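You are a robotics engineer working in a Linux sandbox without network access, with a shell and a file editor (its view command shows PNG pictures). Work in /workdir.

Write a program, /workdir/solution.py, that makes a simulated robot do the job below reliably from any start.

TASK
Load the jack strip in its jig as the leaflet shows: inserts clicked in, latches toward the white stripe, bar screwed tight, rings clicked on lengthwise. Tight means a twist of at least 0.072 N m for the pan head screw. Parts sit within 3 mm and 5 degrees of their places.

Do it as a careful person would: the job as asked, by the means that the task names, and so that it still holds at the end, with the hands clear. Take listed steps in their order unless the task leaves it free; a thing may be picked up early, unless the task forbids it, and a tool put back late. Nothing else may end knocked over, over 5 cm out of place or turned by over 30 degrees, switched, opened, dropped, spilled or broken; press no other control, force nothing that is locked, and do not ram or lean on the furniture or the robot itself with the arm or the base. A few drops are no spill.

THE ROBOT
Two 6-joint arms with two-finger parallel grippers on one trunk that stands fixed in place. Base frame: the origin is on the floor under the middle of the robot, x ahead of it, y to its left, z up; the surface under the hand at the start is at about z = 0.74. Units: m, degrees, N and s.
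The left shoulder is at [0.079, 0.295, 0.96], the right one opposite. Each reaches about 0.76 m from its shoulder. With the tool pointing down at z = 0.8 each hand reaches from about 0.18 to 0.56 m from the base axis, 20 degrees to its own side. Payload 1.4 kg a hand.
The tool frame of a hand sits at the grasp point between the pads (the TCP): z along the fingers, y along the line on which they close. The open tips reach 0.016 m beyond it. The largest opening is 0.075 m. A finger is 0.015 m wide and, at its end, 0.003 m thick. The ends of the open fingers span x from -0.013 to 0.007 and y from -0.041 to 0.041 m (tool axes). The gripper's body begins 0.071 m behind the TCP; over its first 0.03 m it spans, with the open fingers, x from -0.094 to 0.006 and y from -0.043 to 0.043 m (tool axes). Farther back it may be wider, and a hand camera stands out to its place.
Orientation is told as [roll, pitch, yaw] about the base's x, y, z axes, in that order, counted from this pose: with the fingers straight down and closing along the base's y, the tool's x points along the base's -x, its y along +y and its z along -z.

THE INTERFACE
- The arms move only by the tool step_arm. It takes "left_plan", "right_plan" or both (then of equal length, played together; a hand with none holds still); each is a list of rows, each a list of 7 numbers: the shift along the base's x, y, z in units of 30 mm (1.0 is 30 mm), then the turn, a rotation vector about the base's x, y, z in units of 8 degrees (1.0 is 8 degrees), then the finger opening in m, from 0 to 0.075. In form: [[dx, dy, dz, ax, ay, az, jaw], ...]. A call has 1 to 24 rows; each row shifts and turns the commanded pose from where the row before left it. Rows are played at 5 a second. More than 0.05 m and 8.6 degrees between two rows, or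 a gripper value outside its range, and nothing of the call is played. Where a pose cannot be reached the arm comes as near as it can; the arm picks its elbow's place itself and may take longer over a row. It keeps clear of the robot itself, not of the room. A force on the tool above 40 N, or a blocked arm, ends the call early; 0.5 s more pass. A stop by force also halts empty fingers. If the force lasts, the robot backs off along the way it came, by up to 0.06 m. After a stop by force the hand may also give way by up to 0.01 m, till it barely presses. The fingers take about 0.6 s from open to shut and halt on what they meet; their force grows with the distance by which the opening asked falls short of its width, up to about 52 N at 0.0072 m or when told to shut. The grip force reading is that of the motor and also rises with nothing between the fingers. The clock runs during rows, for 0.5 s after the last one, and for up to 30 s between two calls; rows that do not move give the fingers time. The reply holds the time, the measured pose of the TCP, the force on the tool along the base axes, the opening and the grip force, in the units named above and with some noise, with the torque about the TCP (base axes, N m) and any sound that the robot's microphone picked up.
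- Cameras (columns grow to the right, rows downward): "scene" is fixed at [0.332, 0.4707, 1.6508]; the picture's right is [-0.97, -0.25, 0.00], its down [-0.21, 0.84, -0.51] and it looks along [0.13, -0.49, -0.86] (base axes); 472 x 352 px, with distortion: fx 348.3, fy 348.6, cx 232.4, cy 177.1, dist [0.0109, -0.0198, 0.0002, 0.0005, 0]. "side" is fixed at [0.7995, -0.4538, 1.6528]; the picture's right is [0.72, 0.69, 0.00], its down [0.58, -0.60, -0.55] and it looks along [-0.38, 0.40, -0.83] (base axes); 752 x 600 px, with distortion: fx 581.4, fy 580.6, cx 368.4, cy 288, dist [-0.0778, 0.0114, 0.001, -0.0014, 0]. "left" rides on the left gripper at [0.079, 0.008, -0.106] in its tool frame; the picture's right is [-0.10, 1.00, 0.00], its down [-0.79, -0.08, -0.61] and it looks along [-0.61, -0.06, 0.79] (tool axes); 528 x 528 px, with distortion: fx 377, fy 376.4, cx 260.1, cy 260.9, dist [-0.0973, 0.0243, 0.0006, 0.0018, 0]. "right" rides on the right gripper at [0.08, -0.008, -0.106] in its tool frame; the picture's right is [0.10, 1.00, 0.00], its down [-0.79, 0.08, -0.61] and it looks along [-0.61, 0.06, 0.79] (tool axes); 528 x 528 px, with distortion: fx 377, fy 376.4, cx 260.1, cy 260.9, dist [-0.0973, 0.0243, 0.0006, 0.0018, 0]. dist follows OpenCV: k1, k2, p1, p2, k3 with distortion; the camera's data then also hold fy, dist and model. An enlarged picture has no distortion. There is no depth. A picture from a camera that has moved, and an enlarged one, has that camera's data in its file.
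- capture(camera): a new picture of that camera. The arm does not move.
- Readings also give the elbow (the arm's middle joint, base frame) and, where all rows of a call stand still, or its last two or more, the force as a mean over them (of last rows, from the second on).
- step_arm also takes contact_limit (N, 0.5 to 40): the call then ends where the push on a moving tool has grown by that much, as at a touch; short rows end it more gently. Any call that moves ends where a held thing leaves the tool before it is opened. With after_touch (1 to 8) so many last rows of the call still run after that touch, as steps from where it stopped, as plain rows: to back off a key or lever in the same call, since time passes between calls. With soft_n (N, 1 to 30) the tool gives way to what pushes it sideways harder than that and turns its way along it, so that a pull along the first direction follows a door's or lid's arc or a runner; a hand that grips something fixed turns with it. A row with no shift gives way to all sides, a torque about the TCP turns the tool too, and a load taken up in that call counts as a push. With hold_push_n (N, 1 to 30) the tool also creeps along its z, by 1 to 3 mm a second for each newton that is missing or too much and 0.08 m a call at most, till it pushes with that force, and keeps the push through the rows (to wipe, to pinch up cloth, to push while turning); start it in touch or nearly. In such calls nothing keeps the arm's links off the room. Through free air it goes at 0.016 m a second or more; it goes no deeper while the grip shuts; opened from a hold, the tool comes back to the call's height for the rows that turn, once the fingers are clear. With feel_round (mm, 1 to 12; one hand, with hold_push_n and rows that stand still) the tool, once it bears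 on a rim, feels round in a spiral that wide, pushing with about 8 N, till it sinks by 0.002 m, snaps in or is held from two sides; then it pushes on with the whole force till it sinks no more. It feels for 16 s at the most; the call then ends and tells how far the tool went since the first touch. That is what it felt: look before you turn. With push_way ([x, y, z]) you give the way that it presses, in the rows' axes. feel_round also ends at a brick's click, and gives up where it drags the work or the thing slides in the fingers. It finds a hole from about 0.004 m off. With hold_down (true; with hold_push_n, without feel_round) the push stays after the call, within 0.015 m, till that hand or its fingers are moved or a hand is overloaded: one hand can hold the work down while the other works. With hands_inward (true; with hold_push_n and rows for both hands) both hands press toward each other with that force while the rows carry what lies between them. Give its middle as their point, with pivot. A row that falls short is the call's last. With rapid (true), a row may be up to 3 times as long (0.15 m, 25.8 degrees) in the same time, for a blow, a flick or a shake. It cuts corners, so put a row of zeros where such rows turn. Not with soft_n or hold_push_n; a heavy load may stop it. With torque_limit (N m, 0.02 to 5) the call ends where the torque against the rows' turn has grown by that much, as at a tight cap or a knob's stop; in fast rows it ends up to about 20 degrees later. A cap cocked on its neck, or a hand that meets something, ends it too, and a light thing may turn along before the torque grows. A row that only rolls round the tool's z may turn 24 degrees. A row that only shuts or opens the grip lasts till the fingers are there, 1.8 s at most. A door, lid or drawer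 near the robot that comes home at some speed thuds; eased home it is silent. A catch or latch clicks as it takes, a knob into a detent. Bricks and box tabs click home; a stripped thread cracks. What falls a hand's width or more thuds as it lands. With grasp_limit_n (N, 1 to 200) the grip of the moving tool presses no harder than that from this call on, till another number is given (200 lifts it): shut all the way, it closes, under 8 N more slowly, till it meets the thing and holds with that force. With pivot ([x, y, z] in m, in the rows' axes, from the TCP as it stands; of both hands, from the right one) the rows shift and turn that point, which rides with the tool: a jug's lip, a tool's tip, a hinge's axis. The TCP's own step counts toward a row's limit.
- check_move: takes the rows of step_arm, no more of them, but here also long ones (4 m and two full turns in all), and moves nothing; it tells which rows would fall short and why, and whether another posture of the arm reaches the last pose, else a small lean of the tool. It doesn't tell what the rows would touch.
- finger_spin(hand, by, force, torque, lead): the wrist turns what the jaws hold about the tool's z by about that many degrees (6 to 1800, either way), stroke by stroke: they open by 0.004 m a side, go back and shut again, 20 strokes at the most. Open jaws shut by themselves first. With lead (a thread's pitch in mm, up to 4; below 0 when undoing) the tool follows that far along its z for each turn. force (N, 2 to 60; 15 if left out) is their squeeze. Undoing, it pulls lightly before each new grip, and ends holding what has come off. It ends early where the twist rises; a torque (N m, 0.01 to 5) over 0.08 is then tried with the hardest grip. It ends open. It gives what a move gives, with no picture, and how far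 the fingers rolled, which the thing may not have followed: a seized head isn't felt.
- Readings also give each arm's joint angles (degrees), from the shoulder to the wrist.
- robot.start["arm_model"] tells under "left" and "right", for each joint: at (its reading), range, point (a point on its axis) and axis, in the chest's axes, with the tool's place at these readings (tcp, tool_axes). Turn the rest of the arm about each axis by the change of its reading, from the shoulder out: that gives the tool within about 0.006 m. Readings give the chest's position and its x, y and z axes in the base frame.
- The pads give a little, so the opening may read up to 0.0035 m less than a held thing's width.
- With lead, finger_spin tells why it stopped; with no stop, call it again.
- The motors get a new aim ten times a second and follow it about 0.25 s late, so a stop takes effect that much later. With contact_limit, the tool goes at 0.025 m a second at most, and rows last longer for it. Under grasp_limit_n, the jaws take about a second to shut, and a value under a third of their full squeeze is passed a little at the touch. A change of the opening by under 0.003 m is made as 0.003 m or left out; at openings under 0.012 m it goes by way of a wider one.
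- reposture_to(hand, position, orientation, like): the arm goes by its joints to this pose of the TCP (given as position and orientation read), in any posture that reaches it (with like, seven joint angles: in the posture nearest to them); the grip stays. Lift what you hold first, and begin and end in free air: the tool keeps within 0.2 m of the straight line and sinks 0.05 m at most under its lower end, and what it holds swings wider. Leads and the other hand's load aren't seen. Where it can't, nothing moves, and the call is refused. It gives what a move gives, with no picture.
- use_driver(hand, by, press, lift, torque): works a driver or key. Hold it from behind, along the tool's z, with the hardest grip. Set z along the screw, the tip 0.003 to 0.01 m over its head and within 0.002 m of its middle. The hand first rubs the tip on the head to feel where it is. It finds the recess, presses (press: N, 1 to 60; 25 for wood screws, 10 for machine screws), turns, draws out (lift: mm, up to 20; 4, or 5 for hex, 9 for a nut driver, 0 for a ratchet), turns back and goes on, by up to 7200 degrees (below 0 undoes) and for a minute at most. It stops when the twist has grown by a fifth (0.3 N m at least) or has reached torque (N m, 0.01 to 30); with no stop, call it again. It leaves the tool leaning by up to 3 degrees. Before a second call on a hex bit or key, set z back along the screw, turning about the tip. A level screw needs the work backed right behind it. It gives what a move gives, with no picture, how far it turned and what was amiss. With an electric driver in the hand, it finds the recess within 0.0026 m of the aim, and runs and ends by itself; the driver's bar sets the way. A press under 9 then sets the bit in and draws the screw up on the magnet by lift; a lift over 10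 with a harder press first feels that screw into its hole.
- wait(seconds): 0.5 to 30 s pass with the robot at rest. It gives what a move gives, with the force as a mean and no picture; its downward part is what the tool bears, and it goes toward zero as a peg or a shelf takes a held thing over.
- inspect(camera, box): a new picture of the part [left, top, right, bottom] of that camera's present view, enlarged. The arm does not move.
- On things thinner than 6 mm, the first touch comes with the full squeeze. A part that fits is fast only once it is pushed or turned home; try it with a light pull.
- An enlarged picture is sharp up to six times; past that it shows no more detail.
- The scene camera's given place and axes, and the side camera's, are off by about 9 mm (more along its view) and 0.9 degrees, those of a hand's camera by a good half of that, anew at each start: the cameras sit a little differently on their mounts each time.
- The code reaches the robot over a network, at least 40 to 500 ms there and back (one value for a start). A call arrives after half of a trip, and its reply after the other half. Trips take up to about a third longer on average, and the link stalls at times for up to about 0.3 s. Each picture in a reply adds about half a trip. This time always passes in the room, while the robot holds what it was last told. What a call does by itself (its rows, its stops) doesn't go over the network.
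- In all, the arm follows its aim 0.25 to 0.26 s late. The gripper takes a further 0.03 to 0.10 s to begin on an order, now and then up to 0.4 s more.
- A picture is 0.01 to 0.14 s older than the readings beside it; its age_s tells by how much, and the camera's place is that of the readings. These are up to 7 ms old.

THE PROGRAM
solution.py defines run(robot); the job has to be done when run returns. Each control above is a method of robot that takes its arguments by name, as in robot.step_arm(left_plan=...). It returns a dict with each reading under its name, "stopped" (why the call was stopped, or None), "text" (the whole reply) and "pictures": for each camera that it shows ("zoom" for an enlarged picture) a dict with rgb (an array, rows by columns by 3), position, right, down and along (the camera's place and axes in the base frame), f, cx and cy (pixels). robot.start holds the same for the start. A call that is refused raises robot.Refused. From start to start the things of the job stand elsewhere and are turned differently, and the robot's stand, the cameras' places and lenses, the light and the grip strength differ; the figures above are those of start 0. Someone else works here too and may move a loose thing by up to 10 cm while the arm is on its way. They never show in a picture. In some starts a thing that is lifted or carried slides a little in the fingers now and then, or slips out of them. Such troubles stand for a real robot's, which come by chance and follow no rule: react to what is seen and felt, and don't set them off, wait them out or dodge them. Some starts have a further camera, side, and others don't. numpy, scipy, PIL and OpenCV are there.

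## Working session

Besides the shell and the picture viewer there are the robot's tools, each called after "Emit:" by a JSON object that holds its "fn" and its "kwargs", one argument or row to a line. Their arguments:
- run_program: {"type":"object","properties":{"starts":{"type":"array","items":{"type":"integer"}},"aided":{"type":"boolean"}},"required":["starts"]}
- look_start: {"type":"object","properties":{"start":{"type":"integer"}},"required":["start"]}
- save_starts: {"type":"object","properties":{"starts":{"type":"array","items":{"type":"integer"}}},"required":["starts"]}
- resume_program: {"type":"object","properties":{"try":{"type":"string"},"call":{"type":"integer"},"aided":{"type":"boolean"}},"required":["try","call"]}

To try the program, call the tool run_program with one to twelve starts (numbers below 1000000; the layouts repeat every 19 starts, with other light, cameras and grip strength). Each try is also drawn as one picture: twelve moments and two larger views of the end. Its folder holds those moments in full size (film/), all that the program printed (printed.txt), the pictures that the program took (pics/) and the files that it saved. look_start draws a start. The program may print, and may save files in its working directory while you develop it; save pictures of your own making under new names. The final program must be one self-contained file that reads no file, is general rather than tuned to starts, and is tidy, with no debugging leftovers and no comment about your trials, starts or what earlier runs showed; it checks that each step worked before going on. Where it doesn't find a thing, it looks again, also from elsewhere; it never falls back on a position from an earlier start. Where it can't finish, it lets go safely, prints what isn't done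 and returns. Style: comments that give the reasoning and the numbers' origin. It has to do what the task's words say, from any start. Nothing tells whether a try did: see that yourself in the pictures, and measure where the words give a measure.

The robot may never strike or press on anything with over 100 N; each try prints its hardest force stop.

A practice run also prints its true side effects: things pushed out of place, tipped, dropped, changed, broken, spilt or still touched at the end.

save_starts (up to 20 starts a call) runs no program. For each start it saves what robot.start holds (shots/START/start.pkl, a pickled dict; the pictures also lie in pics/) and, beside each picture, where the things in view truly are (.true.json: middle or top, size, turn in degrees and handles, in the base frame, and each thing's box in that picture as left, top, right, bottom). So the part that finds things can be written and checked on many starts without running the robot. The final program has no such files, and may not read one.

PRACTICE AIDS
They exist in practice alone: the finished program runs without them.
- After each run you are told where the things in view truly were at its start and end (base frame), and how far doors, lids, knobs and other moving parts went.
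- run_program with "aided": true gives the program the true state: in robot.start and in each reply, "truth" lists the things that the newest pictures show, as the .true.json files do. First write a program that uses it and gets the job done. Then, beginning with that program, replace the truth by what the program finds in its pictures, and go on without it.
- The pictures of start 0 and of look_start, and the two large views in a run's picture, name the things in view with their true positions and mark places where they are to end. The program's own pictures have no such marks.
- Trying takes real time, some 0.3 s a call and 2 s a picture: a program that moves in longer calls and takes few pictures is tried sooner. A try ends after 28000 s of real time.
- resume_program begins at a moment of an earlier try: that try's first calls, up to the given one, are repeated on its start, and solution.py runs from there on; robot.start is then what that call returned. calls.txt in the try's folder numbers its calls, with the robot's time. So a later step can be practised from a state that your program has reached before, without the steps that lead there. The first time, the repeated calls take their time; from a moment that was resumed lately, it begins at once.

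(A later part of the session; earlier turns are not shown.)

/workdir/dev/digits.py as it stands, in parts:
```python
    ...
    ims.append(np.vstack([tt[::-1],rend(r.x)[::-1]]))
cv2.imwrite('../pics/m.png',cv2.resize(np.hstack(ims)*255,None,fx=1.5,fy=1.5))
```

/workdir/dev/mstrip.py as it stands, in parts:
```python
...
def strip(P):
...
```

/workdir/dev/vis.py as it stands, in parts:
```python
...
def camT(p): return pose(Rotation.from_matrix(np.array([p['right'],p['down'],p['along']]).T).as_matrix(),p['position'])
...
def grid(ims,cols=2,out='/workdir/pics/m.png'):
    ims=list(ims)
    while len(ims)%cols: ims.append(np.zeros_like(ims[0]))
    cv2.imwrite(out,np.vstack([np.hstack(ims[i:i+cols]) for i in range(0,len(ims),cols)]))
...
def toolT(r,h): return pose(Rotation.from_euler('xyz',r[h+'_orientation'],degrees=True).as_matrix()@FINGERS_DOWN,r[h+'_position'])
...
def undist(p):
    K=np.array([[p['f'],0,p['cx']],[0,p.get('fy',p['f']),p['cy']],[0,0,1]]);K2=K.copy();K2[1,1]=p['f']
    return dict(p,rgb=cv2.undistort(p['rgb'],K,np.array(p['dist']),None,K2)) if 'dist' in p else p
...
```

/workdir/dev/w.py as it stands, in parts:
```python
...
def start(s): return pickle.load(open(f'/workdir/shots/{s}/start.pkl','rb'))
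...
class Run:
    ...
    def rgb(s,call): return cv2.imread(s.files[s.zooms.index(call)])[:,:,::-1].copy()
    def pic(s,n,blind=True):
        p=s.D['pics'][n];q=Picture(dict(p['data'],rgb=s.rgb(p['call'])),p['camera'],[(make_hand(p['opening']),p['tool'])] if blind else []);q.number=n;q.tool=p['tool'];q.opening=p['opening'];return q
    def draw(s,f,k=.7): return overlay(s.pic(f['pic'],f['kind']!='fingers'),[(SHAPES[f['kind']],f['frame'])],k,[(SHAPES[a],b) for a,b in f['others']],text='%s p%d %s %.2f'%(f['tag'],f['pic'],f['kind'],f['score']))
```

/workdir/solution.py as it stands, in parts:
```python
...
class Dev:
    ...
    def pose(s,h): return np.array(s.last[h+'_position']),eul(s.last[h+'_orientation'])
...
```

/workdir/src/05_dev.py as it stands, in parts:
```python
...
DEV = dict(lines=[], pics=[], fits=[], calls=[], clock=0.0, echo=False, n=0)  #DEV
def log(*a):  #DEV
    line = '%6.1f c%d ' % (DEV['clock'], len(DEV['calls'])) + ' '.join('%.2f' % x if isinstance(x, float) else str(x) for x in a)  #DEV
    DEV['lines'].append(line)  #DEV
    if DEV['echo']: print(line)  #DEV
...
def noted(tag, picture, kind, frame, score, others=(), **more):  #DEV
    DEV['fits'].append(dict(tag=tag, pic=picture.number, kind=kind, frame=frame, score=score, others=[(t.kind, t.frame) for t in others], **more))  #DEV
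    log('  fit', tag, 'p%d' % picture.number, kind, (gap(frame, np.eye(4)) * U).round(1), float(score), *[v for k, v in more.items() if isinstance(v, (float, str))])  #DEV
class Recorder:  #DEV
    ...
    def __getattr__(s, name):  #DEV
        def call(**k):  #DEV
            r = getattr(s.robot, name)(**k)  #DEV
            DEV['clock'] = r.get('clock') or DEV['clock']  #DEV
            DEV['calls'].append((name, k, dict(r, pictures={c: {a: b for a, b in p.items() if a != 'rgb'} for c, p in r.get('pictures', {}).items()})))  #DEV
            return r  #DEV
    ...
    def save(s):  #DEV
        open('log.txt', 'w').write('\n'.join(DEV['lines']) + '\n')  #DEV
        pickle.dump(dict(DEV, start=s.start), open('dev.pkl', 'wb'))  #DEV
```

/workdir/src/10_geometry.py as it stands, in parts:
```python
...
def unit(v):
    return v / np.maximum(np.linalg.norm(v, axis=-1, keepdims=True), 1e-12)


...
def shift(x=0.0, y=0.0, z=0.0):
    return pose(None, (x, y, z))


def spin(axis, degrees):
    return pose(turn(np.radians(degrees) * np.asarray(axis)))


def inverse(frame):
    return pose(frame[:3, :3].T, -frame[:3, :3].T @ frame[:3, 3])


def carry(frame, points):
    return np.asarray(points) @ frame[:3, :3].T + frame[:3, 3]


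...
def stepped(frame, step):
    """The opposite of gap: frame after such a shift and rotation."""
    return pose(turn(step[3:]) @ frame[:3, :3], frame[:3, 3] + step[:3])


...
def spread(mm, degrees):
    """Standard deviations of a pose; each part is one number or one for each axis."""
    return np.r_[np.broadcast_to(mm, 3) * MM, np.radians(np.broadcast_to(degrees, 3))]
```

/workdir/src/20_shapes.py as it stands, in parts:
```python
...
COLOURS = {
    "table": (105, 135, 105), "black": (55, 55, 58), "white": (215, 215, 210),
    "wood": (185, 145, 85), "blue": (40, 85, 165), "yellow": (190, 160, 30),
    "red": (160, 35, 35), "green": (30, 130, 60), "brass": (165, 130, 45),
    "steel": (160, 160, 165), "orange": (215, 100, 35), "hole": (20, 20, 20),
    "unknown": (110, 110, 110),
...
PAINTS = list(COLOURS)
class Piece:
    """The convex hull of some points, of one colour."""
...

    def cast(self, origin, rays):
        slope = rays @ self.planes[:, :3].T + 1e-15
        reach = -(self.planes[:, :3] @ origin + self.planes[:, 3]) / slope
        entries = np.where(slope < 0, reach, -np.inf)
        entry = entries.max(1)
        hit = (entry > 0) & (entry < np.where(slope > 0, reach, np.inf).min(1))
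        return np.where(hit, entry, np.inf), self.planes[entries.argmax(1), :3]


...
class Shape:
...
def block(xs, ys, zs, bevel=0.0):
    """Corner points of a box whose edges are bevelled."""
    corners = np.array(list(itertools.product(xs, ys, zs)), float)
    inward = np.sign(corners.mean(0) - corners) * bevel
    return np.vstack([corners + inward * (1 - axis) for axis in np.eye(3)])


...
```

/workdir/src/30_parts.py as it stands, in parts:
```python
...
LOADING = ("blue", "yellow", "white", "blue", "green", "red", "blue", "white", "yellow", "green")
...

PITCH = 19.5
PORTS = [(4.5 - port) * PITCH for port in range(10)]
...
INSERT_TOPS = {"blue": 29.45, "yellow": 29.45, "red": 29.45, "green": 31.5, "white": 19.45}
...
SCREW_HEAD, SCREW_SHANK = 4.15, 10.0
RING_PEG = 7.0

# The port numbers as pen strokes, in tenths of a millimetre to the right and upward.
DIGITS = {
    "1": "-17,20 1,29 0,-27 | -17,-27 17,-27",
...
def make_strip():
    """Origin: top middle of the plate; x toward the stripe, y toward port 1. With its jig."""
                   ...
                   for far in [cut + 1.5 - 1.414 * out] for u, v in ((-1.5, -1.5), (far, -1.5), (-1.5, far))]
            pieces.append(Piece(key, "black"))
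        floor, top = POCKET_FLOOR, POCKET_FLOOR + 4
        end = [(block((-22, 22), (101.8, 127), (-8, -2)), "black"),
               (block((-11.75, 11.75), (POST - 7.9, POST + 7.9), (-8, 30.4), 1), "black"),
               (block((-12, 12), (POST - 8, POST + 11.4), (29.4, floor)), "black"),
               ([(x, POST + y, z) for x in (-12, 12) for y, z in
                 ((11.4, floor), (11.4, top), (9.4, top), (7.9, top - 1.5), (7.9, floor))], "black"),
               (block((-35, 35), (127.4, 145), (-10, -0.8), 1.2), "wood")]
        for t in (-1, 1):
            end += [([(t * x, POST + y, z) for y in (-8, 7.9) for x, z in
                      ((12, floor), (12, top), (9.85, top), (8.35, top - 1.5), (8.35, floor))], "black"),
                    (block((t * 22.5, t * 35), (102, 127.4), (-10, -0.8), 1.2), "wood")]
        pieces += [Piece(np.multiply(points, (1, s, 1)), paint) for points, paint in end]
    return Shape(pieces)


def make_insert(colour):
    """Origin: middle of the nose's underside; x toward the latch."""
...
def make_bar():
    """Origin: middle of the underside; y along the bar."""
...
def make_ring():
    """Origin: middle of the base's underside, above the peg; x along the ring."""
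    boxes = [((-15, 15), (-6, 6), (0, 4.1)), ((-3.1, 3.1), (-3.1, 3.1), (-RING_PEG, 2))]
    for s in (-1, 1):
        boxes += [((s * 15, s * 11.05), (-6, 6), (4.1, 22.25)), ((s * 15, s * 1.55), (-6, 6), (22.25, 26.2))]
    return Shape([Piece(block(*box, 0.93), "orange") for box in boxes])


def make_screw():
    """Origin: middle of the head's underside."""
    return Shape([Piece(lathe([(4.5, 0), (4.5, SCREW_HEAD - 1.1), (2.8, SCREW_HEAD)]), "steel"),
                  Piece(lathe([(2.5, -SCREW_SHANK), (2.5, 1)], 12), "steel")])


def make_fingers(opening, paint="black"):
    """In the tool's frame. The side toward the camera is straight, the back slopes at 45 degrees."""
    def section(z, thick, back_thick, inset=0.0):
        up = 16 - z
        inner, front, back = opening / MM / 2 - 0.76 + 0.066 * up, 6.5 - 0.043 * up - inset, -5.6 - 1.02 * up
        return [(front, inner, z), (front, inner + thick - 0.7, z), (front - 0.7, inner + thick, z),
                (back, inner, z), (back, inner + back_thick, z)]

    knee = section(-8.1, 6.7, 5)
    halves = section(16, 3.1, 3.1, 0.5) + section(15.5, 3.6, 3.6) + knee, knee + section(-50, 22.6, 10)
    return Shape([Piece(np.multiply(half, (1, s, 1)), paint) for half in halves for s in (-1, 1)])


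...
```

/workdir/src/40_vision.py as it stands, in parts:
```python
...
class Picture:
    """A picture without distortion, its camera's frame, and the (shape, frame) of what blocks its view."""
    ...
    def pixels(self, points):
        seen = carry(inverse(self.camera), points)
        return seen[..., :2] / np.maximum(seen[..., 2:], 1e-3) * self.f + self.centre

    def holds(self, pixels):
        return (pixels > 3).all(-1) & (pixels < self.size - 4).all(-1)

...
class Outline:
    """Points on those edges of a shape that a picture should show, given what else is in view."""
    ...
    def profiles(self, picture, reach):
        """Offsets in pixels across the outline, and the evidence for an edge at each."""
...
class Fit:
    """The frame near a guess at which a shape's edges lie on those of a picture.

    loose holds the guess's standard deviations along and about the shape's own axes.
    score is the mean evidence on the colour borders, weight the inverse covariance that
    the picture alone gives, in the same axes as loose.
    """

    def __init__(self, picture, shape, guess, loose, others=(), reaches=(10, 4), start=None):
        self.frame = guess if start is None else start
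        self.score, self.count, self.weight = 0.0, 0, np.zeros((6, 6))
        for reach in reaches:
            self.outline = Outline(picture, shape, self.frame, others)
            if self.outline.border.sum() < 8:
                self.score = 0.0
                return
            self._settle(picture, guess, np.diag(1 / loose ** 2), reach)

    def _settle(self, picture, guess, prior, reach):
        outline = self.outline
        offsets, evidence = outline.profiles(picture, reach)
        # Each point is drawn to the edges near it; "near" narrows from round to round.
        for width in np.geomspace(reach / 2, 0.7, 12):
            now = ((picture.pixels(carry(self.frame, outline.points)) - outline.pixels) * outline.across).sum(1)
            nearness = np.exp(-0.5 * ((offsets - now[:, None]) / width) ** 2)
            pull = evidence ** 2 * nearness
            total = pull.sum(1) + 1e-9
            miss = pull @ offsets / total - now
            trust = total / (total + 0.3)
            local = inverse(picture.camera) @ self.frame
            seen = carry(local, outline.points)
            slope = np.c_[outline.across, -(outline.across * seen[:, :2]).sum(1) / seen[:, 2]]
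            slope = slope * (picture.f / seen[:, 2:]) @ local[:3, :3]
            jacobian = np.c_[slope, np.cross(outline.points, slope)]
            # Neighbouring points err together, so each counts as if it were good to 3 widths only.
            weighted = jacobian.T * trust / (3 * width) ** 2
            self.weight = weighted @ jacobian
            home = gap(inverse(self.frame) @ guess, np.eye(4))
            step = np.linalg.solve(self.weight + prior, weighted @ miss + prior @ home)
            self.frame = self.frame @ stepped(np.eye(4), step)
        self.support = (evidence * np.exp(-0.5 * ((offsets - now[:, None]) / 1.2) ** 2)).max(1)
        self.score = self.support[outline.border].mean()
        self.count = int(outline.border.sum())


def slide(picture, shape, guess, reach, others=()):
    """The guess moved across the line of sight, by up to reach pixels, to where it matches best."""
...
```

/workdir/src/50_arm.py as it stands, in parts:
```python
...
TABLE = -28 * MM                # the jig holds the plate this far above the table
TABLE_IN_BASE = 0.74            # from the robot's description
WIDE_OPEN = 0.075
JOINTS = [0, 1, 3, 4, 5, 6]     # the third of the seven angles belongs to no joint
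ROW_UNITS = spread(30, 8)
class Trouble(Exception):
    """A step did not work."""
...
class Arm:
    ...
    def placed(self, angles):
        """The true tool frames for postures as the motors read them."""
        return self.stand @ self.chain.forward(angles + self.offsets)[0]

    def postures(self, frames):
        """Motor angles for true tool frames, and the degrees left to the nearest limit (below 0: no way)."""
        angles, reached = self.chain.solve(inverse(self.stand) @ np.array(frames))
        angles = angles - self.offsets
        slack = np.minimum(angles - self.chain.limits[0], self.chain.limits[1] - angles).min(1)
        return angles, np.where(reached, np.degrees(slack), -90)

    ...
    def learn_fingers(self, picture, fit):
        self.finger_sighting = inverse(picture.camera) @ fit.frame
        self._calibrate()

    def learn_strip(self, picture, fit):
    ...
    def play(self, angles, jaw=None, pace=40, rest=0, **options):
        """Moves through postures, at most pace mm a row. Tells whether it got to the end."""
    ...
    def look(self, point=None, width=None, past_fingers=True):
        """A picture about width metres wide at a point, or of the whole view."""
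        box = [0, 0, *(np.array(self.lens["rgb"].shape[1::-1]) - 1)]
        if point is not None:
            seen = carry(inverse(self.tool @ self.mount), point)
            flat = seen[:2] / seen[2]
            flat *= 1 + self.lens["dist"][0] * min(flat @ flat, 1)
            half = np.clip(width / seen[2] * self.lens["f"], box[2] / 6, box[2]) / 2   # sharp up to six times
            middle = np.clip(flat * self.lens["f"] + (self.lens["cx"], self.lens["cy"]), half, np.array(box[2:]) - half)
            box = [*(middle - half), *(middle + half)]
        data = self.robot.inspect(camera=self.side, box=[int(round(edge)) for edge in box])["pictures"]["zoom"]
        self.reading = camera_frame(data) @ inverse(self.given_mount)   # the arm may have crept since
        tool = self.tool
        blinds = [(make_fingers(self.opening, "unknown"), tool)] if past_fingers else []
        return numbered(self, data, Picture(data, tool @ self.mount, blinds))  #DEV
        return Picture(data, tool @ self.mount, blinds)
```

View /workdir/pics/m.png

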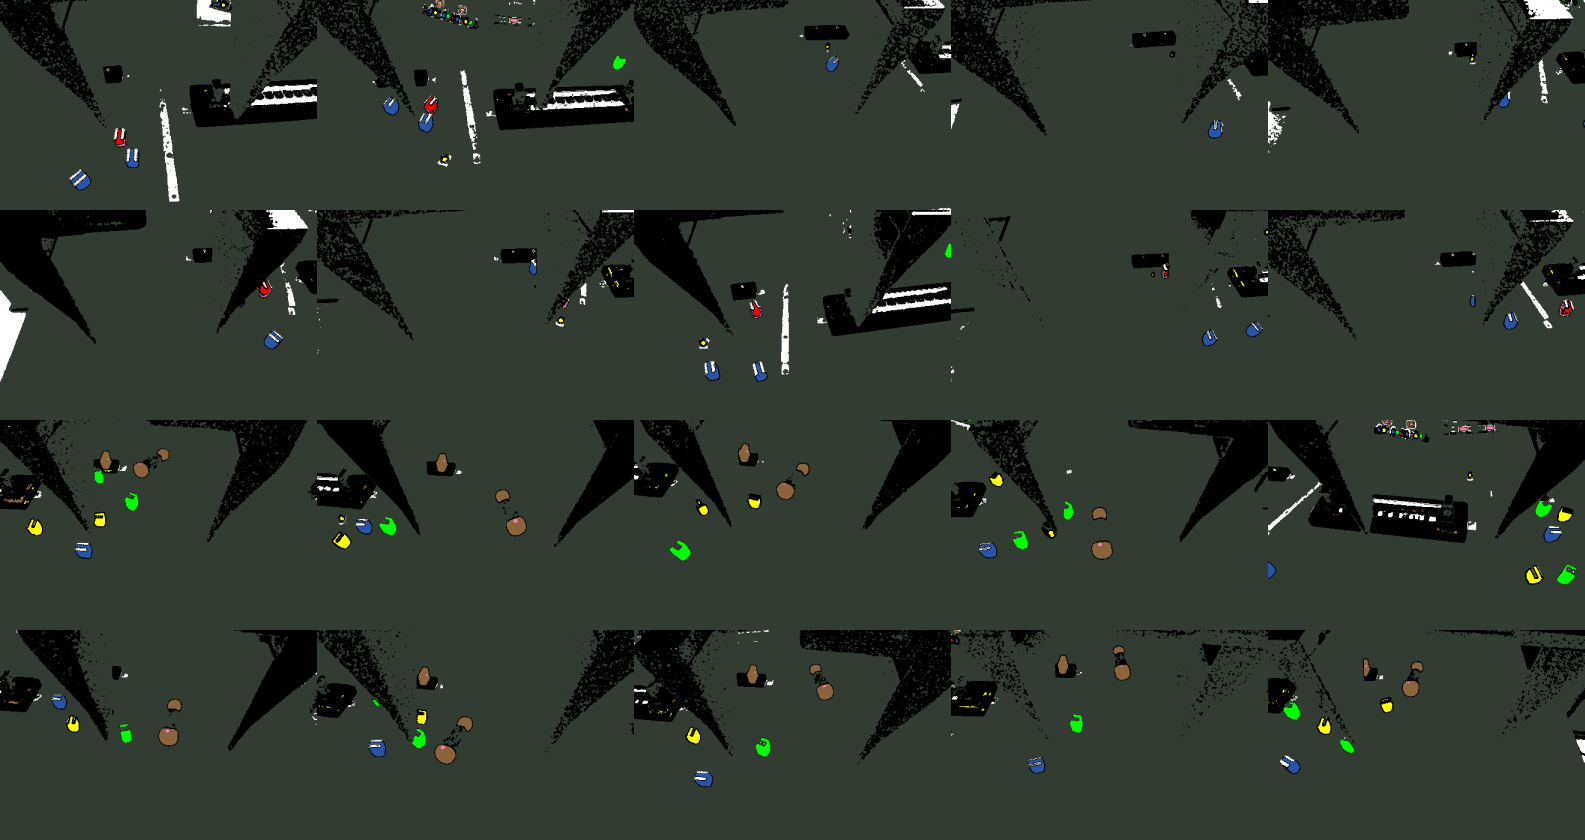

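```bash
cd /workdir/dev; cat > col.py <<'E'
from w import *
T=[];P=[]
for h in('left','right'):
  for s in range(19):
    p=start(s)['pictures'][h];t=np.median(p['rgb'][40:190].reshape(-1,3),0);T.append(t);P.append(cv2.GaussianBlur(p['rgb'].astype('f4'),(0,0),1)[60:345]/t)
T=np.array(T);N=T/T[:,1:2]*135;print(T.min(0),T.max(0),N.mean(0),N.std(0))
A=(np.vstack(P)*N.mean(0)).astype('f4');hsv=cv2.cvtColor(A,cv2.COLOR_RGB2HSV).reshape(-1,3)
g=np.abs(cv2.Sobel(A,-1,1,0)).sum(2)+np.abs(cv2.Sobel(A,-1,0,1)).sum(2)
k=(hsv[:,2]>75)&(g.ravel()<200)
H,_,_=np.histogram2d(hsv[k,1],(hsv[k,0]+20)%360,[100,360],[[0,1],[0,360]])
im=cv2.resize(cv2.applyColorMap((np.log1p(H)/np.log1p(3000)*255).clip(0,255).astype('u1'),cv2.COLORMAP_JET),None,fx=4,fy=4,interpolation=0)
for h in range(-20,340,20):cv2.line(im,((h+20)*4,0),((h+20)*4,400),(90,90,90));cv2.putText(im,str(h),((h+20)*4,395),0,.4,(255,255,255))
for s in range(0,100,10):cv2.line(im,(0,s*4),(1440,s*4),(90,90,90));cv2.putText(im,str(s),(1400,s*4+10),0,.4,(255,255,255))
cv2.imwrite('../pics/m.png',im)
E
python3 col.py
```

```text
[103. 119.  96.] [163. 187. 156.] [117.74 135.   113.78] [3.23 0.   3.7 ]
```

View /workdir/pics/m.png

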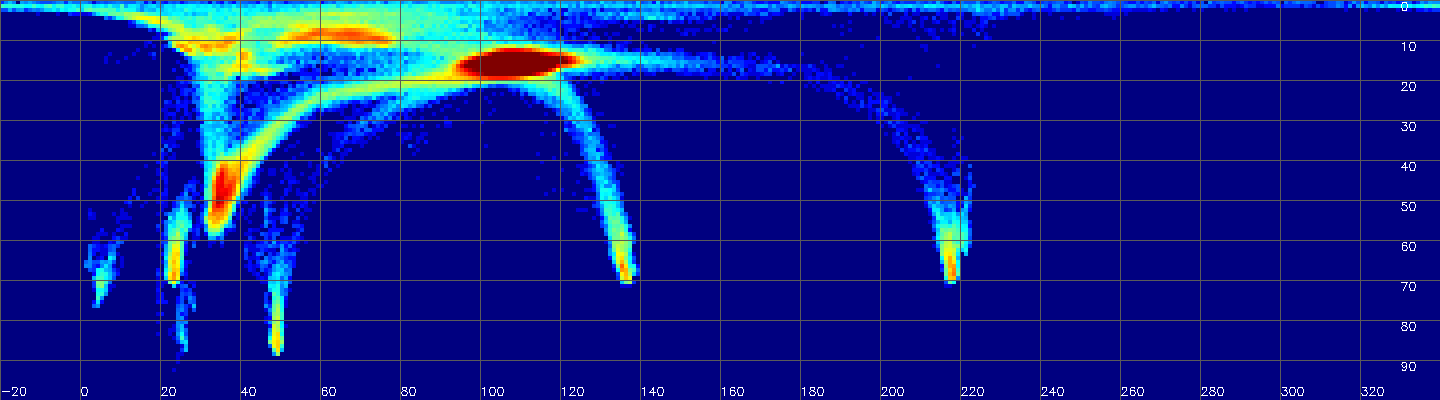

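```bash
cd /workdir/dev; python3 - <<'E'
from vis import *
L=pickle.load(open('/workdir/runs/005_start5/log.pkl','rb'))
print([(l[1],l[2],l[6]) for l in L if l[0]=='pic' and l[1] in('side','scene')])
ims=[]
for s,c,h in((0,'side','right'),(0,'side','left'),(2,'scene','left'),(6,'scene','left'),(10,'scene','right'),(12,'scene','right')):
    st=start(s);p=undist(st['pictures'][c]);pic=Picture(p);V=inverse(camT(p));C=camT(st['pictures'][h]);T=toolT(st,h)
    u=pic.pixels(carry(V@T,[0,0,-.07]));k=4
    M=np.array([[k,0,250-u[0]*k],[0,k,250-u[1]*k]]);im=cv2.warpAffine((255*(p['rgb'][:,:,::-1]/255)**.6).astype('u1'),M,(500,500),flags=cv2.INTER_CUBIC)
    for F,S,col in((C,Shape([Piece(block((-22,22),(-22,22),(-25,3)),'black')]),(255,0,255)),(T,make_fingers(.075),(0,255,255)),(T,Shape([Piece(block((-94,6),(-43,43),(-101,-71)),'black')]),(255,255,0))):
        for e in pic.pixels(carry(V@F,S.edges)): e=(e*k+M[:,2]).astype(int);cv2.line(im,tuple(e[0].tolist()),tuple(e[1].tolist()),col)
    ims.append(im)
grid(ims,3)
E
```

```text
[]
```

View /workdir/pics/m.png

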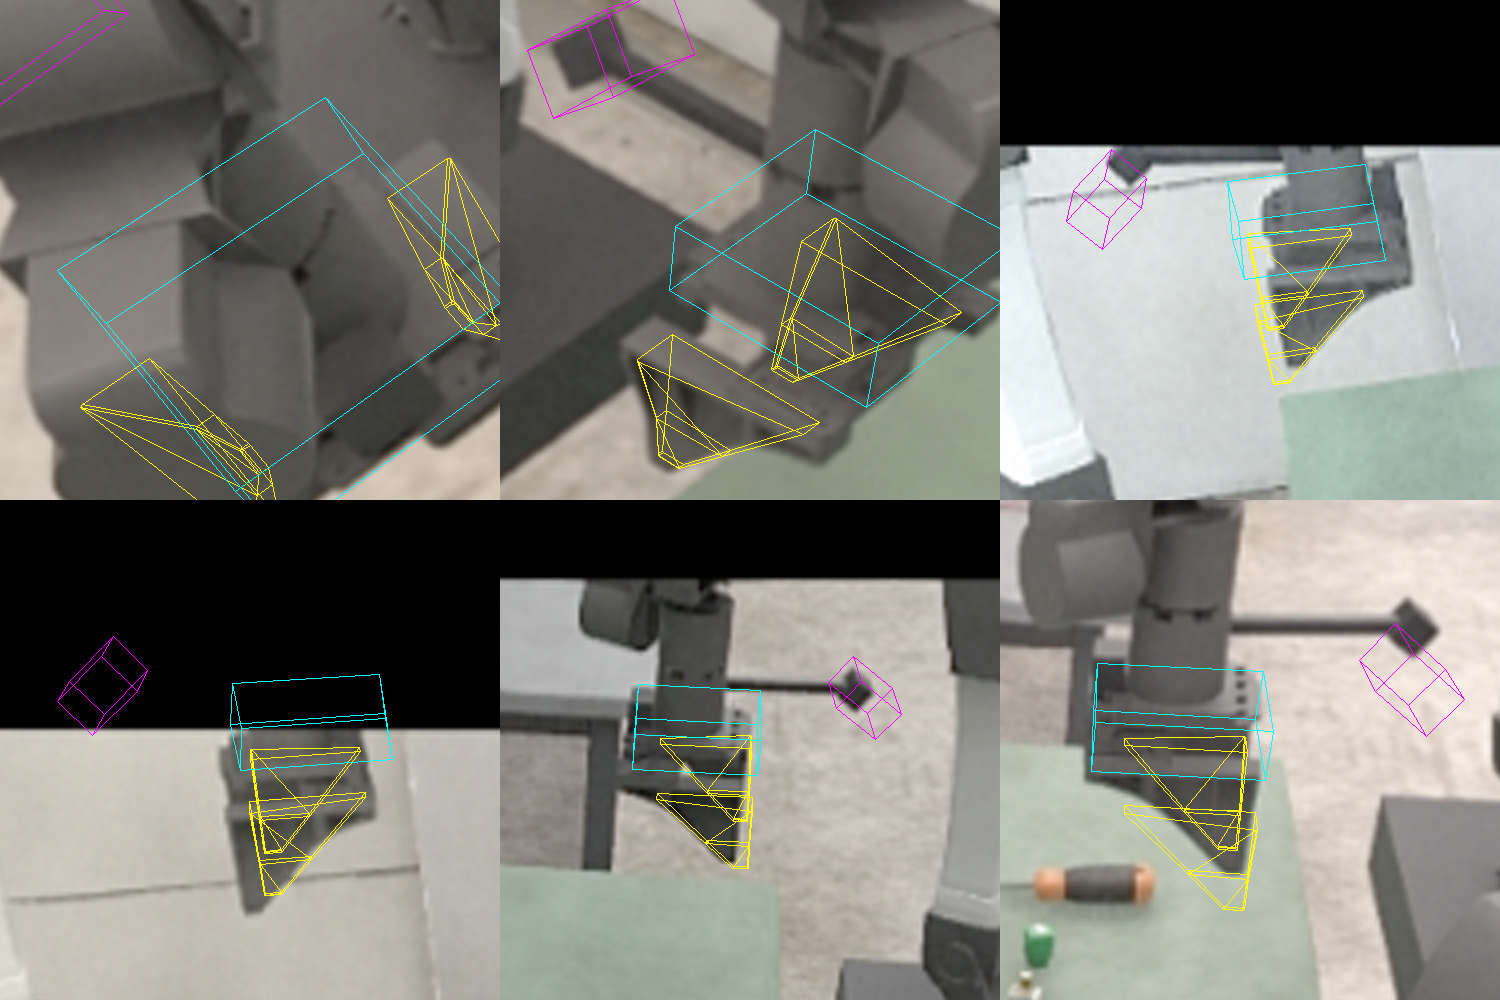

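```bash
cd /workdir
python3 - <<'E'
import re
def sub(f,a,b):
    s=open(f).read();assert a in s,a;open(f,'w').write(s.replace(a,b))
sub('src/20_shapes.py','"table": (105, 135, 105)','"table": (118, 135, 114)')
sub('src/20_shapes.py','"steel": (160, 160, 165)','"steel": (155, 153, 152)')
sub('src/20_shapes.py','''    def cast(self, origin, rays):
        """Distance, paint and face''','''    def cloud(self, spacing):
        """Points along all edges."""
        return np.vstack([np.linspace(a, b, int(np.linalg.norm(b - a) / spacing) + 2) for a, b in self.edges])

    def cast(self, origin, rays):
        """Distance, paint and face''')
sub('src/30_parts.py','''               (block((-35, 35), (127.4, 145), (-10, -0.8), 1.2), "wood")]''','''               (block((-35, 35), (127.4, 145), (-10, -0.8), 1.2), "wood"),
               (block((-12, 12), (150, 172), (-28, -24)), "unknown")]   # the bracket that holds the jig down''')
s=open('src/30_parts.py').read();a=s.index('def make_fingers')
s=s[:a]+'''def make_holder():
    """The block that holds the rings or the screws. Origin: middle of its top; y along it."""
    return Shape([Piece(block((-17, 17), (-50, 50), (-11, 0), 0.3), "wood"),
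                  Piece(block((-17, 17), (-72, 72), (-15.5, -10)), "unknown")])   # its foot and brackets


def finger_pieces(opening, paint):
    """In the tool's frame. The side toward the camera is straight, the back slopes at 45 degrees."""
    def section(up, thick, back_thick, inset=0.0):
        inner, z = opening / MM / 2 - 0.76 + 0.066 * up, FINGERTIP - up
        front, back = 7.0 - 0.033 * up - inset, -5.1 - 1.0 * up
        return [(front, inner, z), (front, inner + thick - 0.7, z), (front - 0.7, inner + thick, z),
                (back, inner, z), (back, inner + back_thick, z)]

    knee = section(24.1, 6.7, 5)
    halves = section(0, 3.1, 3.1, 0.5) + section(0.5, 3.6, 3.6) + knee, knee + section(66, 22.6, 10)
    return [Piece(np.multiply(half, (1, s, 1)), paint) for half in halves for s in (-1, 1)]


def make_hand(opening):
    """What the hand hides from its own camera."""
    body = Piece(block((-94, 6), (-90, 90), (-101, -50)), "unknown")
    return Shape(finger_pieces(opening, "unknown") + [body])


SHAPES = {colour: make_insert(colour) for colour in INSERT_TOPS}
SHAPES.update(strip=make_strip(), bar=make_bar(), ring=make_ring(), screw=make_screw(), holder=make_holder(),
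              fingers=Shape(finger_pieces(WIDE_OPEN, "black")))


'''
s=s.replace("RING_PEG = 7.0\n","RING_PEG = 7.0\nFINGERTIP = 12.8        # beyond the tool's origin\nWIDE_OPEN = 0.075\n")
open('src/30_parts.py','w').write(s)
sub('src/50_arm.py','WIDE_OPEN = 0.075\n','')
sub('src/50_arm.py','make_fingers(self.opening, "unknown")','make_hand(self.opening)')
E
cat > src/45_colours.py <<'E'
# Range of hue in degrees and least saturation of each paint once the light is evened out.
HUES = {"red": (-15, 14, 0.45), "orange": (17, 29, 0.55), "wood": (30, 41, 0.35), "yellow": (43, 60, 0.6),
        "green": (122, 150, 0.4), "blue": (200, 240, 0.4)}


def paint_masks(picture, table_colour):
    """Which pixels show which paint. The table serves as the reference for brightness and colour cast."""
    even = cv2.GaussianBlur(picture.rgb.astype(np.float32), (0, 0), 1) * COLOURS["table"] / table_colour
    hue, saturation, value = np.moveaxis(cv2.cvtColor(even.astype(np.float32), cv2.COLOR_RGB2HSV), -1, 0)
    lit = value > 35
    masks = {paint: ((hue - low) % 360 < high - low) & (saturation > least) & lit
             for paint, (low, high, least) in HUES.items()}
    masks["table"] = (abs(hue - 110) < 30) & (saturation > 0.09) & (saturation < 0.32) & lit
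    masks["white"] = masks["steel"] = (saturation < 0.22) & ~masks["table"] & (value > 75)
    return masks


def blobs(picture, mask, height):
    """Middle, length, width (mm) and heading (degrees) of each patch of a mask, taken to lie at a height."""
    mask = cv2.morphologyEx(mask.astype(np.uint8), cv2.MORPH_OPEN, np.ones((3, 3)))
    mask = cv2.morphologyEx(mask, cv2.MORPH_CLOSE, np.ones((7, 7)))
    for contour in cv2.findContours(mask, cv2.RETR_EXTERNAL, cv2.CHAIN_APPROX_SIMPLE)[0]:
        rim = picture.places(contour[:, 0], height)[:, :2] / MM
        middle, sides, angle = cv2.minAreaRect(rim.astype(np.float32))
        yield np.r_[np.array(middle) * MM, height], max(sides), min(sides), angle + 90 * (sides[0] < sides[1])


def silhouette(picture, things, margin):
    """The pixels that (shape, frame) things cover, widened by margin pixels."""
    mask = np.zeros(picture.rgb.shape[:2], np.uint8)
    for shape, frame in things:
        for piece in shape.pieces:
            corners = np.clip(picture.pixels(carry(frame, piece.points)), -9999, 9999)
            cv2.fillConvexPoly(mask, cv2.convexHull(corners.round().astype(np.int32)), 1)
    return cv2.dilate(mask, np.ones((2 * margin + 1,) * 2)) > 0


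def best_fit(picture, shape, guesses, reach, loose, others=(), tries=3):
    """The best fit near any of several rough guesses, each up to reach pixels off."""
    slid = sorted((slide(picture, shape, guess, reach, others) for guess in guesses), key=lambda pair: -pair[1])
    fits = [Fit(picture, shape, slide(picture, shape, guess, 16, others)[0], loose, others, (16, 8, 4))
            for guess, _ in slid[:tries]]
    return max(fits, key=lambda fit: fit.score)


E
cat > src/60_ground.py <<'E'
# ---------------------------------------------------------------------------
# Room to move: a map of how high things stand
# ---------------------------------------------------------------------------

class Thing:
    def __init__(self, kind, frame):
        self.kind, self.shape, self.frame = kind, SHAPES[kind], frame
        self.sure = 0.0       # evidence that an insert's latch is on the side that its frame says
        self.done = False

    def __iter__(self):
        return iter((self.shape, self.frame))

    @property
    def middle(self):
        return carry(self.frame, (self.shape.points.min(0) + self.shape.points.max(0)) / 2)


class Ground:
    """The height of what stands on the bench, in cells of a millimetre."""

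    CORNER, CELLS = np.array([-0.35, -0.6]), (650, 1200)

    def __init__(self, things, clutter=None):
        self.heights = np.full(self.CELLS, TABLE, np.float32)
        if clutter is not None:
            self.heights[clutter] += 32 * MM   # as thick as a screwdriver's handle
        pieces = [carry(frame, piece.points) for shape, frame in things for piece in shape.pieces]
        known = np.full(self.CELLS, TABLE, np.float32)
        for corners in sorted(pieces, key=lambda corners: corners[:, 2].max()):
            cv2.fillConvexPoly(known, cv2.convexHull(np.stack(self.cells(corners)[::-1], -1)), corners[:, 2].max())
        self.heights = np.maximum(self.heights, known)
        self.widened = {}

    @classmethod
    def cells(cls, points):
        cells = np.clip(((points[..., :2] - cls.CORNER) / MM).round(), 0, np.array(cls.CELLS) - 1).astype(np.int32)
        return cells[..., 0], cells[..., 1]

    def within(self, margin):
        """The greatest height within margin millimetres of each cell."""
        if margin not in self.widened:
            disc = cv2.getStructuringElement(cv2.MORPH_ELLIPSE, (2 * margin + 1,) * 2)
            self.widened[margin] = cv2.dilate(self.heights, disc)
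        return self.widened[margin]

    def room(self, frames, points, margins):
        """For each margin (mm) and frame: how far the points, carried by it, stay above what is near."""
        frames = np.asarray(frames, np.float32)
        carried = points.astype(np.float32) @ np.swapaxes(frames[:, :3, :3], 1, 2) + frames[:, None, :3, 3]
        cells = self.cells(carried)
        return np.array([(carried[..., 2] - self.within(margin)[cells]).min(1) for margin in margins])


def hand_cloud(arm, *openings):
    """Points on the fingers at these openings, on the gripper's body and on the camera."""
    points = [Shape([Piece(block((-94, 6), (-45, 45), (-101, -50)), "black")]).cloud(12 * MM),
              carry(arm.mount, block((-15, 15), (-15, 15), (-25, 5)) * MM)]
    for opening in openings:
        pieces = finger_pieces(opening, "black")
        points += [Shape(pieces[:2]).cloud(2.5 * MM), Shape(pieces[2:]).cloud(6 * MM)]
    points = np.vstack(points)
    return points[np.unique((points / MM / 1.5).round(), axis=0, return_index=True)[1]]


def facing(yaw, tilt):
    """The tool's frame at orientation [0, tilt, yaw]. A tilt below 0 lowers the camera."""
    return spin(Z, yaw) @ spin(Y, tilt) @ pose(FINGERS_DOWN)


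E
cat > src/70_bench.py <<'E'
# ---------------------------------------------------------------------------
# The bench: getting about, calibrating and finding things
# ---------------------------------------------------------------------------

GOOD = 0.42     # right fits score 0.5 to 0.75, wrong ones up to 0.35


def resting(kind):
    """The frames in which a thing can rest with its middle over the origin, the usual one first."""
    turns = [np.eye(4), spin(X, 90), spin(X, -90), spin(Y, 90), spin(Y, -90), spin(X, 180)]
    turns = {"bar": [np.eye(4), spin(Y, 90), spin(Y, 180)], "holder": turns[:1], "ring": turns[1::2],
             "screw": [spin(X, 79), spin(X, 180)]}.get(kind, turns)   # a screw lies on its head's rim and its tip
    frames = []
    for frame in turns:
        corners = carry(frame, SHAPES[kind].points)
        middle = (corners.min(0) + corners.max(0)) / 2
        frames.append(shift(-middle[0], -middle[1], TABLE - corners[:, 2].min()) @ frame)
    return frames


class Bench:
    def __init__(self, robot):
        self.arms = [Arm(robot, side) for side in ("left", "right")]
        self.strip = Thing("strip", np.eye(4))
        self.things = [self.strip]
        self.clutter = None       # cells of the ground that hold something unknown, or were never seen
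        self.table_colour = {}
        self.busy = None          # the arm that is over the bench; the other one waits at its side
        self.held, self.hold = None, None    # the thing in the busy hand, and its frame in the tool's

    def others(self, *things):
        return [thing for thing in self.things if thing not in things]

    def ground(self, *without):
        return Ground(self.others(self.held, *without), self.clutter)

    # --- getting about

    def park(self, arm):
        self.travel(arm, arm.stand @ shift(0.22, 0.45 * arm.outward, 0.95) @ facing(30 * arm.outward, 0))
        self.busy = None

    def travel(self, arm, goal, jaw=None):
        """Up, across by the joints (a straight line could leave the arm's reach), and down to a frame."""
        if self.busy not in (None, arm):
            self.park(self.busy)
        self.busy = arm
        points, ground = hand_cloud(arm, arm.opening, arm.opening if jaw is None else jaw), self.ground()
        if self.held:
            points = np.vstack([points, carry(self.hold, self.held.shape.cloud(5 * MM))])
        ends = np.array([arm.aim, goal])
        for height in ends[:, 2, 3].min() + np.arange(0, 0.2, 0.01):
            tops = ends.copy()
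            tops[:, 2, 3] = np.maximum(ends[:, 2, 3], height)
            first, second = arm.postures(tops)[0]
            count = int(np.degrees(np.abs(second - first).max()) / 5) + 2
            eased = (1 - np.cos(np.linspace(0, np.pi, count + 1)))[:, None] / 2
            way = arm.placed(np.linspace(first, second, 4 * count))
            if ground.room(way, points, [10]).min() > 10 * MM:
                break
        log('travel', arm.side, 'height', height * 1e3)  #DEV
        if not arm.play(np.vstack([first + eased * (second - first), arm.postures([goal])[0]]), jaw=jaw, rest=1):
            raise Trouble(f"the {arm.side} arm was stopped on its way")

    def vantage(self, arm, point, distance, yaw=None):
        """Goes where the camera sees a point from above, in the half of its view that the fingers leave free."""
        choices = list(itertools.product(range(-120, 121, 15), range(-40, 11, 10)))
        sight = carry(arm.mount, distance * unit(np.array([0, -0.33, 1])))
        frames = [shift(*point) @ pose(arm.stand[:3, :3]) @ facing(*choice) @ shift(*-sight) for choice in choices]
        slack = arm.postures(frames)[1]
        yaws, tilts = np.transpose(choices)
        costs = abs(tilts) + (0.1 * abs(yaws) if yaw is None else abs(yaws - yaw)) + 1000 * (slack < 6)
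        if costs.min() > 1000:
            return False
        self.travel(arm, frames[costs.argmin()])
        return True

    # --- calibrating

    def calibrate(self):
        for arm in self.arms:
            self.park(arm)
        for arm in self.arms:
            self.find_fingers(arm)
            self.find_strip(arm)
            # Turning the hand far both ways tells the wrist's errors from the camera's.
            for yaw, along, distance in ((-90, 0.02, 0.22), (-40, 0.0, 0.3), (30, 0.09, 0.22), (100, 0.06, 0.24)):
                point = along * arm.outward * Y
                if self.vantage(arm, point, distance, yaw * arm.outward):
                    self.sight_strip(arm, arm.look(point, 0.24), [np.eye(4)])
            if len(arm.sightings) < 3:
                raise Trouble(f"the {arm.side} camera can't make out the strip")

    def find_fingers(self, arm):
        """The fingers show how the camera sits on the hand. They stand out best against bare table."""
        for x, y in ((0.3, 0.5), (0.3, 0.1), (0.45, 0.55)):
            self.travel(arm, arm.stand @ shift(x, y * arm.outward, 0.88) @ facing(0, 10), jaw=WIDE_OPEN)
            picture, tool = arm.look(arm.tool[:3, 3], 0.16, past_fingers=False), arm.tool
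            guesses = [shift(*depth * MM * unit(tool[:3, 3] - picture.eye)) @ tool for depth in (-12, -6, 0, 6, 12)]
            fit = best_fit(picture, SHAPES["fingers"], guesses, 60, spread(6, 0.4))
            noted('fingers', picture, 'fingers', fit.frame, fit.score)  #DEV
            if fit.score > GOOD:
                return arm.learn_fingers(picture, fit)
        raise Trouble(f"the {arm.side} camera can't make out its fingers")

    def find_strip(self, arm):
        """The jig is the one big wooden thing on the bench."""
        for x, y in ((0.5, 0.0), (0.38, 0.0), (0.6, 0.0), (0.5, 0.2), (0.5, -0.1)):
            if not self.vantage(arm, carry(arm.stand, (x, y * arm.outward, TABLE_IN_BASE)), 0.38, 0):
                continue
            picture = arm.look()
            self.table_colour[arm] = np.median(picture.rgb[~silhouette(picture, picture.blinds, 10)], axis=0)
            wood = paint_masks(picture, self.table_colour[arm])["wood"]
            for middle, length, _, heading in blobs(picture, wood, -15 * MM):
                guesses = [shift(*middle[:2]) @ spin(Z, heading + side) for side in (90, -90)]
                if length > 200 and self.sight_strip(arm, arm.look(middle, 0.32), guesses):
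                    return
        raise Trouble("the strip is nowhere to be seen")

    def sight_strip(self, arm, picture, guesses):
        shape, loose = self.strip.shape, spread(20, 5)
        fit = best_fit(picture, shape, guesses, 40, loose)
        # A fit that is off by one port still looks fair, so the neighbours get their chance.
        fit = max((Fit(picture, shape, fit.frame @ shift(y=ports * PITCH * MM), loose, reaches=(12, 6, 3))
                   for ports in (-1, 0, 1)), key=lambda fit: fit.score)
        noted('sight', picture, 'strip', fit.frame, fit.score)  #DEV
        if fit.score > GOOD:
            arm.learn_strip(picture, fit)
        return fit.score > GOOD

    # --- finding things

    def survey(self, enough=lambda: False):
        """Sweeps the bench from the front and then from the sides, till enough is found."""
        views = []
        stations = [(x, 0.24, 0) for x in (0.32, 0.47, 0.62)] + [(0.47, 0.06, 90), (0.5, 0.4, 90), (0.5, 0.24, -90)]
        for arm in sorted(self.arms, key=lambda arm: arm is not self.busy):
            for x, y, yaw in stations:
                if self.vantage(arm, carry(arm.stand, (x, y * arm.outward, TABLE_IN_BASE)), 0.36, yaw * arm.outward):
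                    views.append(self.scan(arm))
                    if enough():
                        return
        self.map_clutter(views)

    def scan(self, arm):
        """Looks closer at each patch of colour in view that no known thing accounts for."""
        picture = arm.look()
        masks = paint_masks(picture, self.table_colour[arm])
        log('scan p%d' % picture.number)  #DEV
        # kind, paint, and the shortest and longest patch (mm) that it can make
        wanted = [(colour, colour, 15, 60) for colour in ("blue", "red", "green", "yellow")]
        wanted += [("holder", "wood", 70, 130), ("bar", "steel", 150, 280), ("white", "white", 14, 45),
                   ("ring", "orange", 20, 50), ("screw", "steel", 6, 18)]
        for kind, paint, shortest, longest in wanted:
            fresh = masks[paint] & ~silhouette(picture, self.things + picture.blinds, 3)
            for middle, length, _, heading in blobs(picture, fresh, TABLE + 10 * MM):
                missing = sum(thing.kind == kind for thing in self.things) < COUNTS[kind]
                near = np.linalg.norm(middle - picture.eye) < 0.5 and carry(inverse(arm.stand), middle)[0] < 0.76
                if missing and near and shortest < length < longest:
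                    self.identify(arm, kind, middle, length, heading)
        return picture, masks["table"]

    def identify(self, arm, kind, middle, length, heading):
        size = np.ptp(SHAPES[kind].points, axis=0).max()
        picture = arm.look(middle, size + 0.07)
        if kind in ("bar", "holder"):   # the patch may be cut short at either end
            spare = (LENGTHS[kind] - length) / 2 * MM
            places = [spin(Z, heading + 90) @ shift(y=side * spare) for side in (-1, 0, 1)]
        else:
            places = [spin(Z, yaw) for yaw in range(0, 360, 15)]
        for rests in (resting(kind)[:1], resting(kind)[1:]):
            guesses = [shift(*middle[:2]) @ place @ rest for rest in rests for place in places]
            thing = guesses and self.adopt(arm, picture, kind, guesses, 12 * MM)
            if thing:
                return self.read_holder(arm, picture, thing) if kind == "holder" else None

    def read_holder(self, arm, picture, holder):
        """A holder has two holes, 50 mm apart. Rings sit flat on it, screws stand 4.35 mm proud."""
        for hole in (holder.frame @ shift(y=y * MM) for y in (-25, 25)):
            if not self.adopt(arm, picture, "ring", [hole @ spin(Z, yaw) for yaw in (0, 90)], 4 * MM):
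                self.adopt(arm, picture, "screw", [hole @ shift(z=4.35 * MM)], 4 * MM)

    def adopt(self, arm, picture, kind, guesses, reach):
        """Adds a thing to those known if it fits the picture near one of the guesses, in shape and colour."""
        thing = Thing(kind, guesses[0])
        pixels = reach * picture.f / np.linalg.norm(thing.middle - picture.eye)
        fit = best_fit(picture, thing.shape, guesses, pixels, on_table(4, 15), self.things)
        thing.frame = fit.frame
        shown = silhouette(picture, [thing], 0)
        whole = shown.sum()
        if kind not in ("ring", "screw"):
            shown &= ~silhouette(picture, self.things, 0)
        shown &= ~silhouette(picture, picture.blinds, 0)
        painted = (paint_masks(picture, self.table_colour[arm])[PAINTS[thing.shape.pieces[0].paint]] & shown).sum()
        noted('adopt', picture, kind, fit.frame, fit.score, self.things, share=painted / (whole + 1))  #DEV
        if fit.score > GOOD and painted > 0.35 * whole:
            self.things.append(thing)
            self.check_latch(picture, thing)
            return thing

    def check_latch(self, picture, thing):
        """An insert's two ends differ only by the latch and two cut corners: weigh those edges."""
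        if thing.kind not in INSERT_TOPS:
            return
        totals = []
        for frame in (thing.frame, thing.frame @ spin(Z, 180)):
            outline = Outline(picture, thing.shape, frame, self.others(thing), spacing=3)
            offsets, evidence = outline.profiles(picture, 4)
            support = (evidence * np.exp(-0.5 * (offsets / 1.5) ** 2)).max(1)
            totals.append((support - np.where(outline.border, 0.25, 0.08)).sum() / len(support) * 100)
        thing.sure += totals[0] - totals[1]
        noted('latch', picture, thing.kind, thing.frame, totals[0] - totals[1], self.others(thing))  #DEV
        if thing.sure < 0:
            thing.frame, thing.sure = thing.frame @ spin(Z, 180), -thing.sure

    def map_clutter(self, views):
        """A spot is free if, from anywhere, the table or a known thing shows behind a point 12 mm above it."""
        cells = np.moveaxis(np.indices(Ground.CELLS), 0, -1)[::2, ::2] * MM + Ground.CORNER
        points = np.dstack([cells, np.full(cells.shape[:2], TABLE + 12 * MM)])
        free = np.zeros(cells.shape[:2], bool)
        for picture, table in views:
            clear = (table | silhouette(picture, self.things, 5)) & ~silhouette(picture, picture.blinds, 5)
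            pixels = picture.pixels(points)
            inside = picture.holds(pixels)
            free[inside] |= clear[tuple(pixels[inside].round().astype(int).T[::-1])]
        clutter = cv2.morphologyEx((~free).astype(np.uint8), cv2.MORPH_OPEN, np.ones((3, 3)))
        self.clutter = np.kron(clutter, np.ones((2, 2))) > 0
        cv2.imwrite('ground.png', ((self.ground().heights[::-1, ::-1] - TABLE) * 4000 + 30).clip(0, 255).astype(np.uint8))  #DEV


E
python3 - <<'E'
def sub(f,a,b):
    s=open(f).read();assert a in s,a;open(f,'w').write(s.replace(a,b))
sub('/workdir/src/30_parts.py','''PITCH = 19.5''','''COUNTS = {"bar": 1, "screw": 2, "ring": 2, "holder": 2, **{colour: LOADING.count(colour) for colour in LOADING}}

LENGTHS = {"bar": 238.8, "holder": 100.0}
PITCH = 19.5''')
f='/workdir/src/40_vision.py'
sub(f,'''    loose holds the guess's standard deviations along and about the shape's own axes.
    score is the mean evidence on the colour borders, weight the inverse covariance that
    the picture alone gives, in the same axes as loose.''','''    loose holds the guess's standard deviations along and about the world's axes, or is their
    covariance. score is the mean evidence on the colour borders, weight the inverse covariance
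    that the picture alone gives.''')
sub(f,"np.diag(1 / loose ** 2), reach)","np.linalg.inv(loose if loose.ndim == 2 else np.diag(loose ** 2)), reach)")
sub(f,'''            local = inverse(picture.camera) @ self.frame
            seen = carry(local, outline.points)
''','''            seen = carry(inverse(picture.camera) @ self.frame, outline.points)
''')
sub(f,"@ local[:3, :3]","@ picture.camera[:3, :3].T")
sub(f,"np.cross(outline.points, slope)","np.cross(outline.points @ self.frame[:3, :3].T, slope)")
sub(f,'''            home = gap(inverse(self.frame) @ guess, np.eye(4))
''','')
sub(f,"prior @ home","prior @ gap(guess, self.frame)")
sub(f,"self.frame = self.frame @ stepped(np.eye(4), step)","self.frame = stepped(self.frame, step)")
sub('/workdir/src/70_bench.py','def resting(kind):','''def on_table(mm, degrees):
    """How loose a thing at rest is: it may be shifted and turned, but its height and tilt are known."""
    return spread((mm, mm, 2), (0.5, 0.5, degrees))


def resting(kind):''')
E
cat > build.py <<'E'
import sys,glob
# build.py [final | dev/eN.py]
a=sys.argv[1] if len(sys.argv)>1 else ''
t=''.join(open(f).read() for f in sorted(glob.glob('/workdir/src/*.py')))
if a=='final': t=''.join(l for l in t.splitlines(True) if not l.rstrip().endswith('#DEV'))
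elif a: t+=open(a).read()
compile(t,'solution.py','exec');open('/workdir/solution.py','w').write(t);print(t.count('\n'),'lines')
E
cat > dev/e5.py <<'E'
def run(robot):
    robot=Recorder(robot)
    try:
        b=Bench(robot);b.calibrate();b.survey()
        print(len(b.things),[(t.kind,*((t.middle[:2]+[.505,0])*1e3).round().tolist(),round(np.degrees(np.arctan2(t.frame[1,0],t.frame[0,0]))-90),round(t.sure,1)) for t in b.things[1:]].__repr__().replace('np.float64',''))
    finally: robot.save()
E
python3 build.py dev/e5.py
```

```text
1128 lines
```

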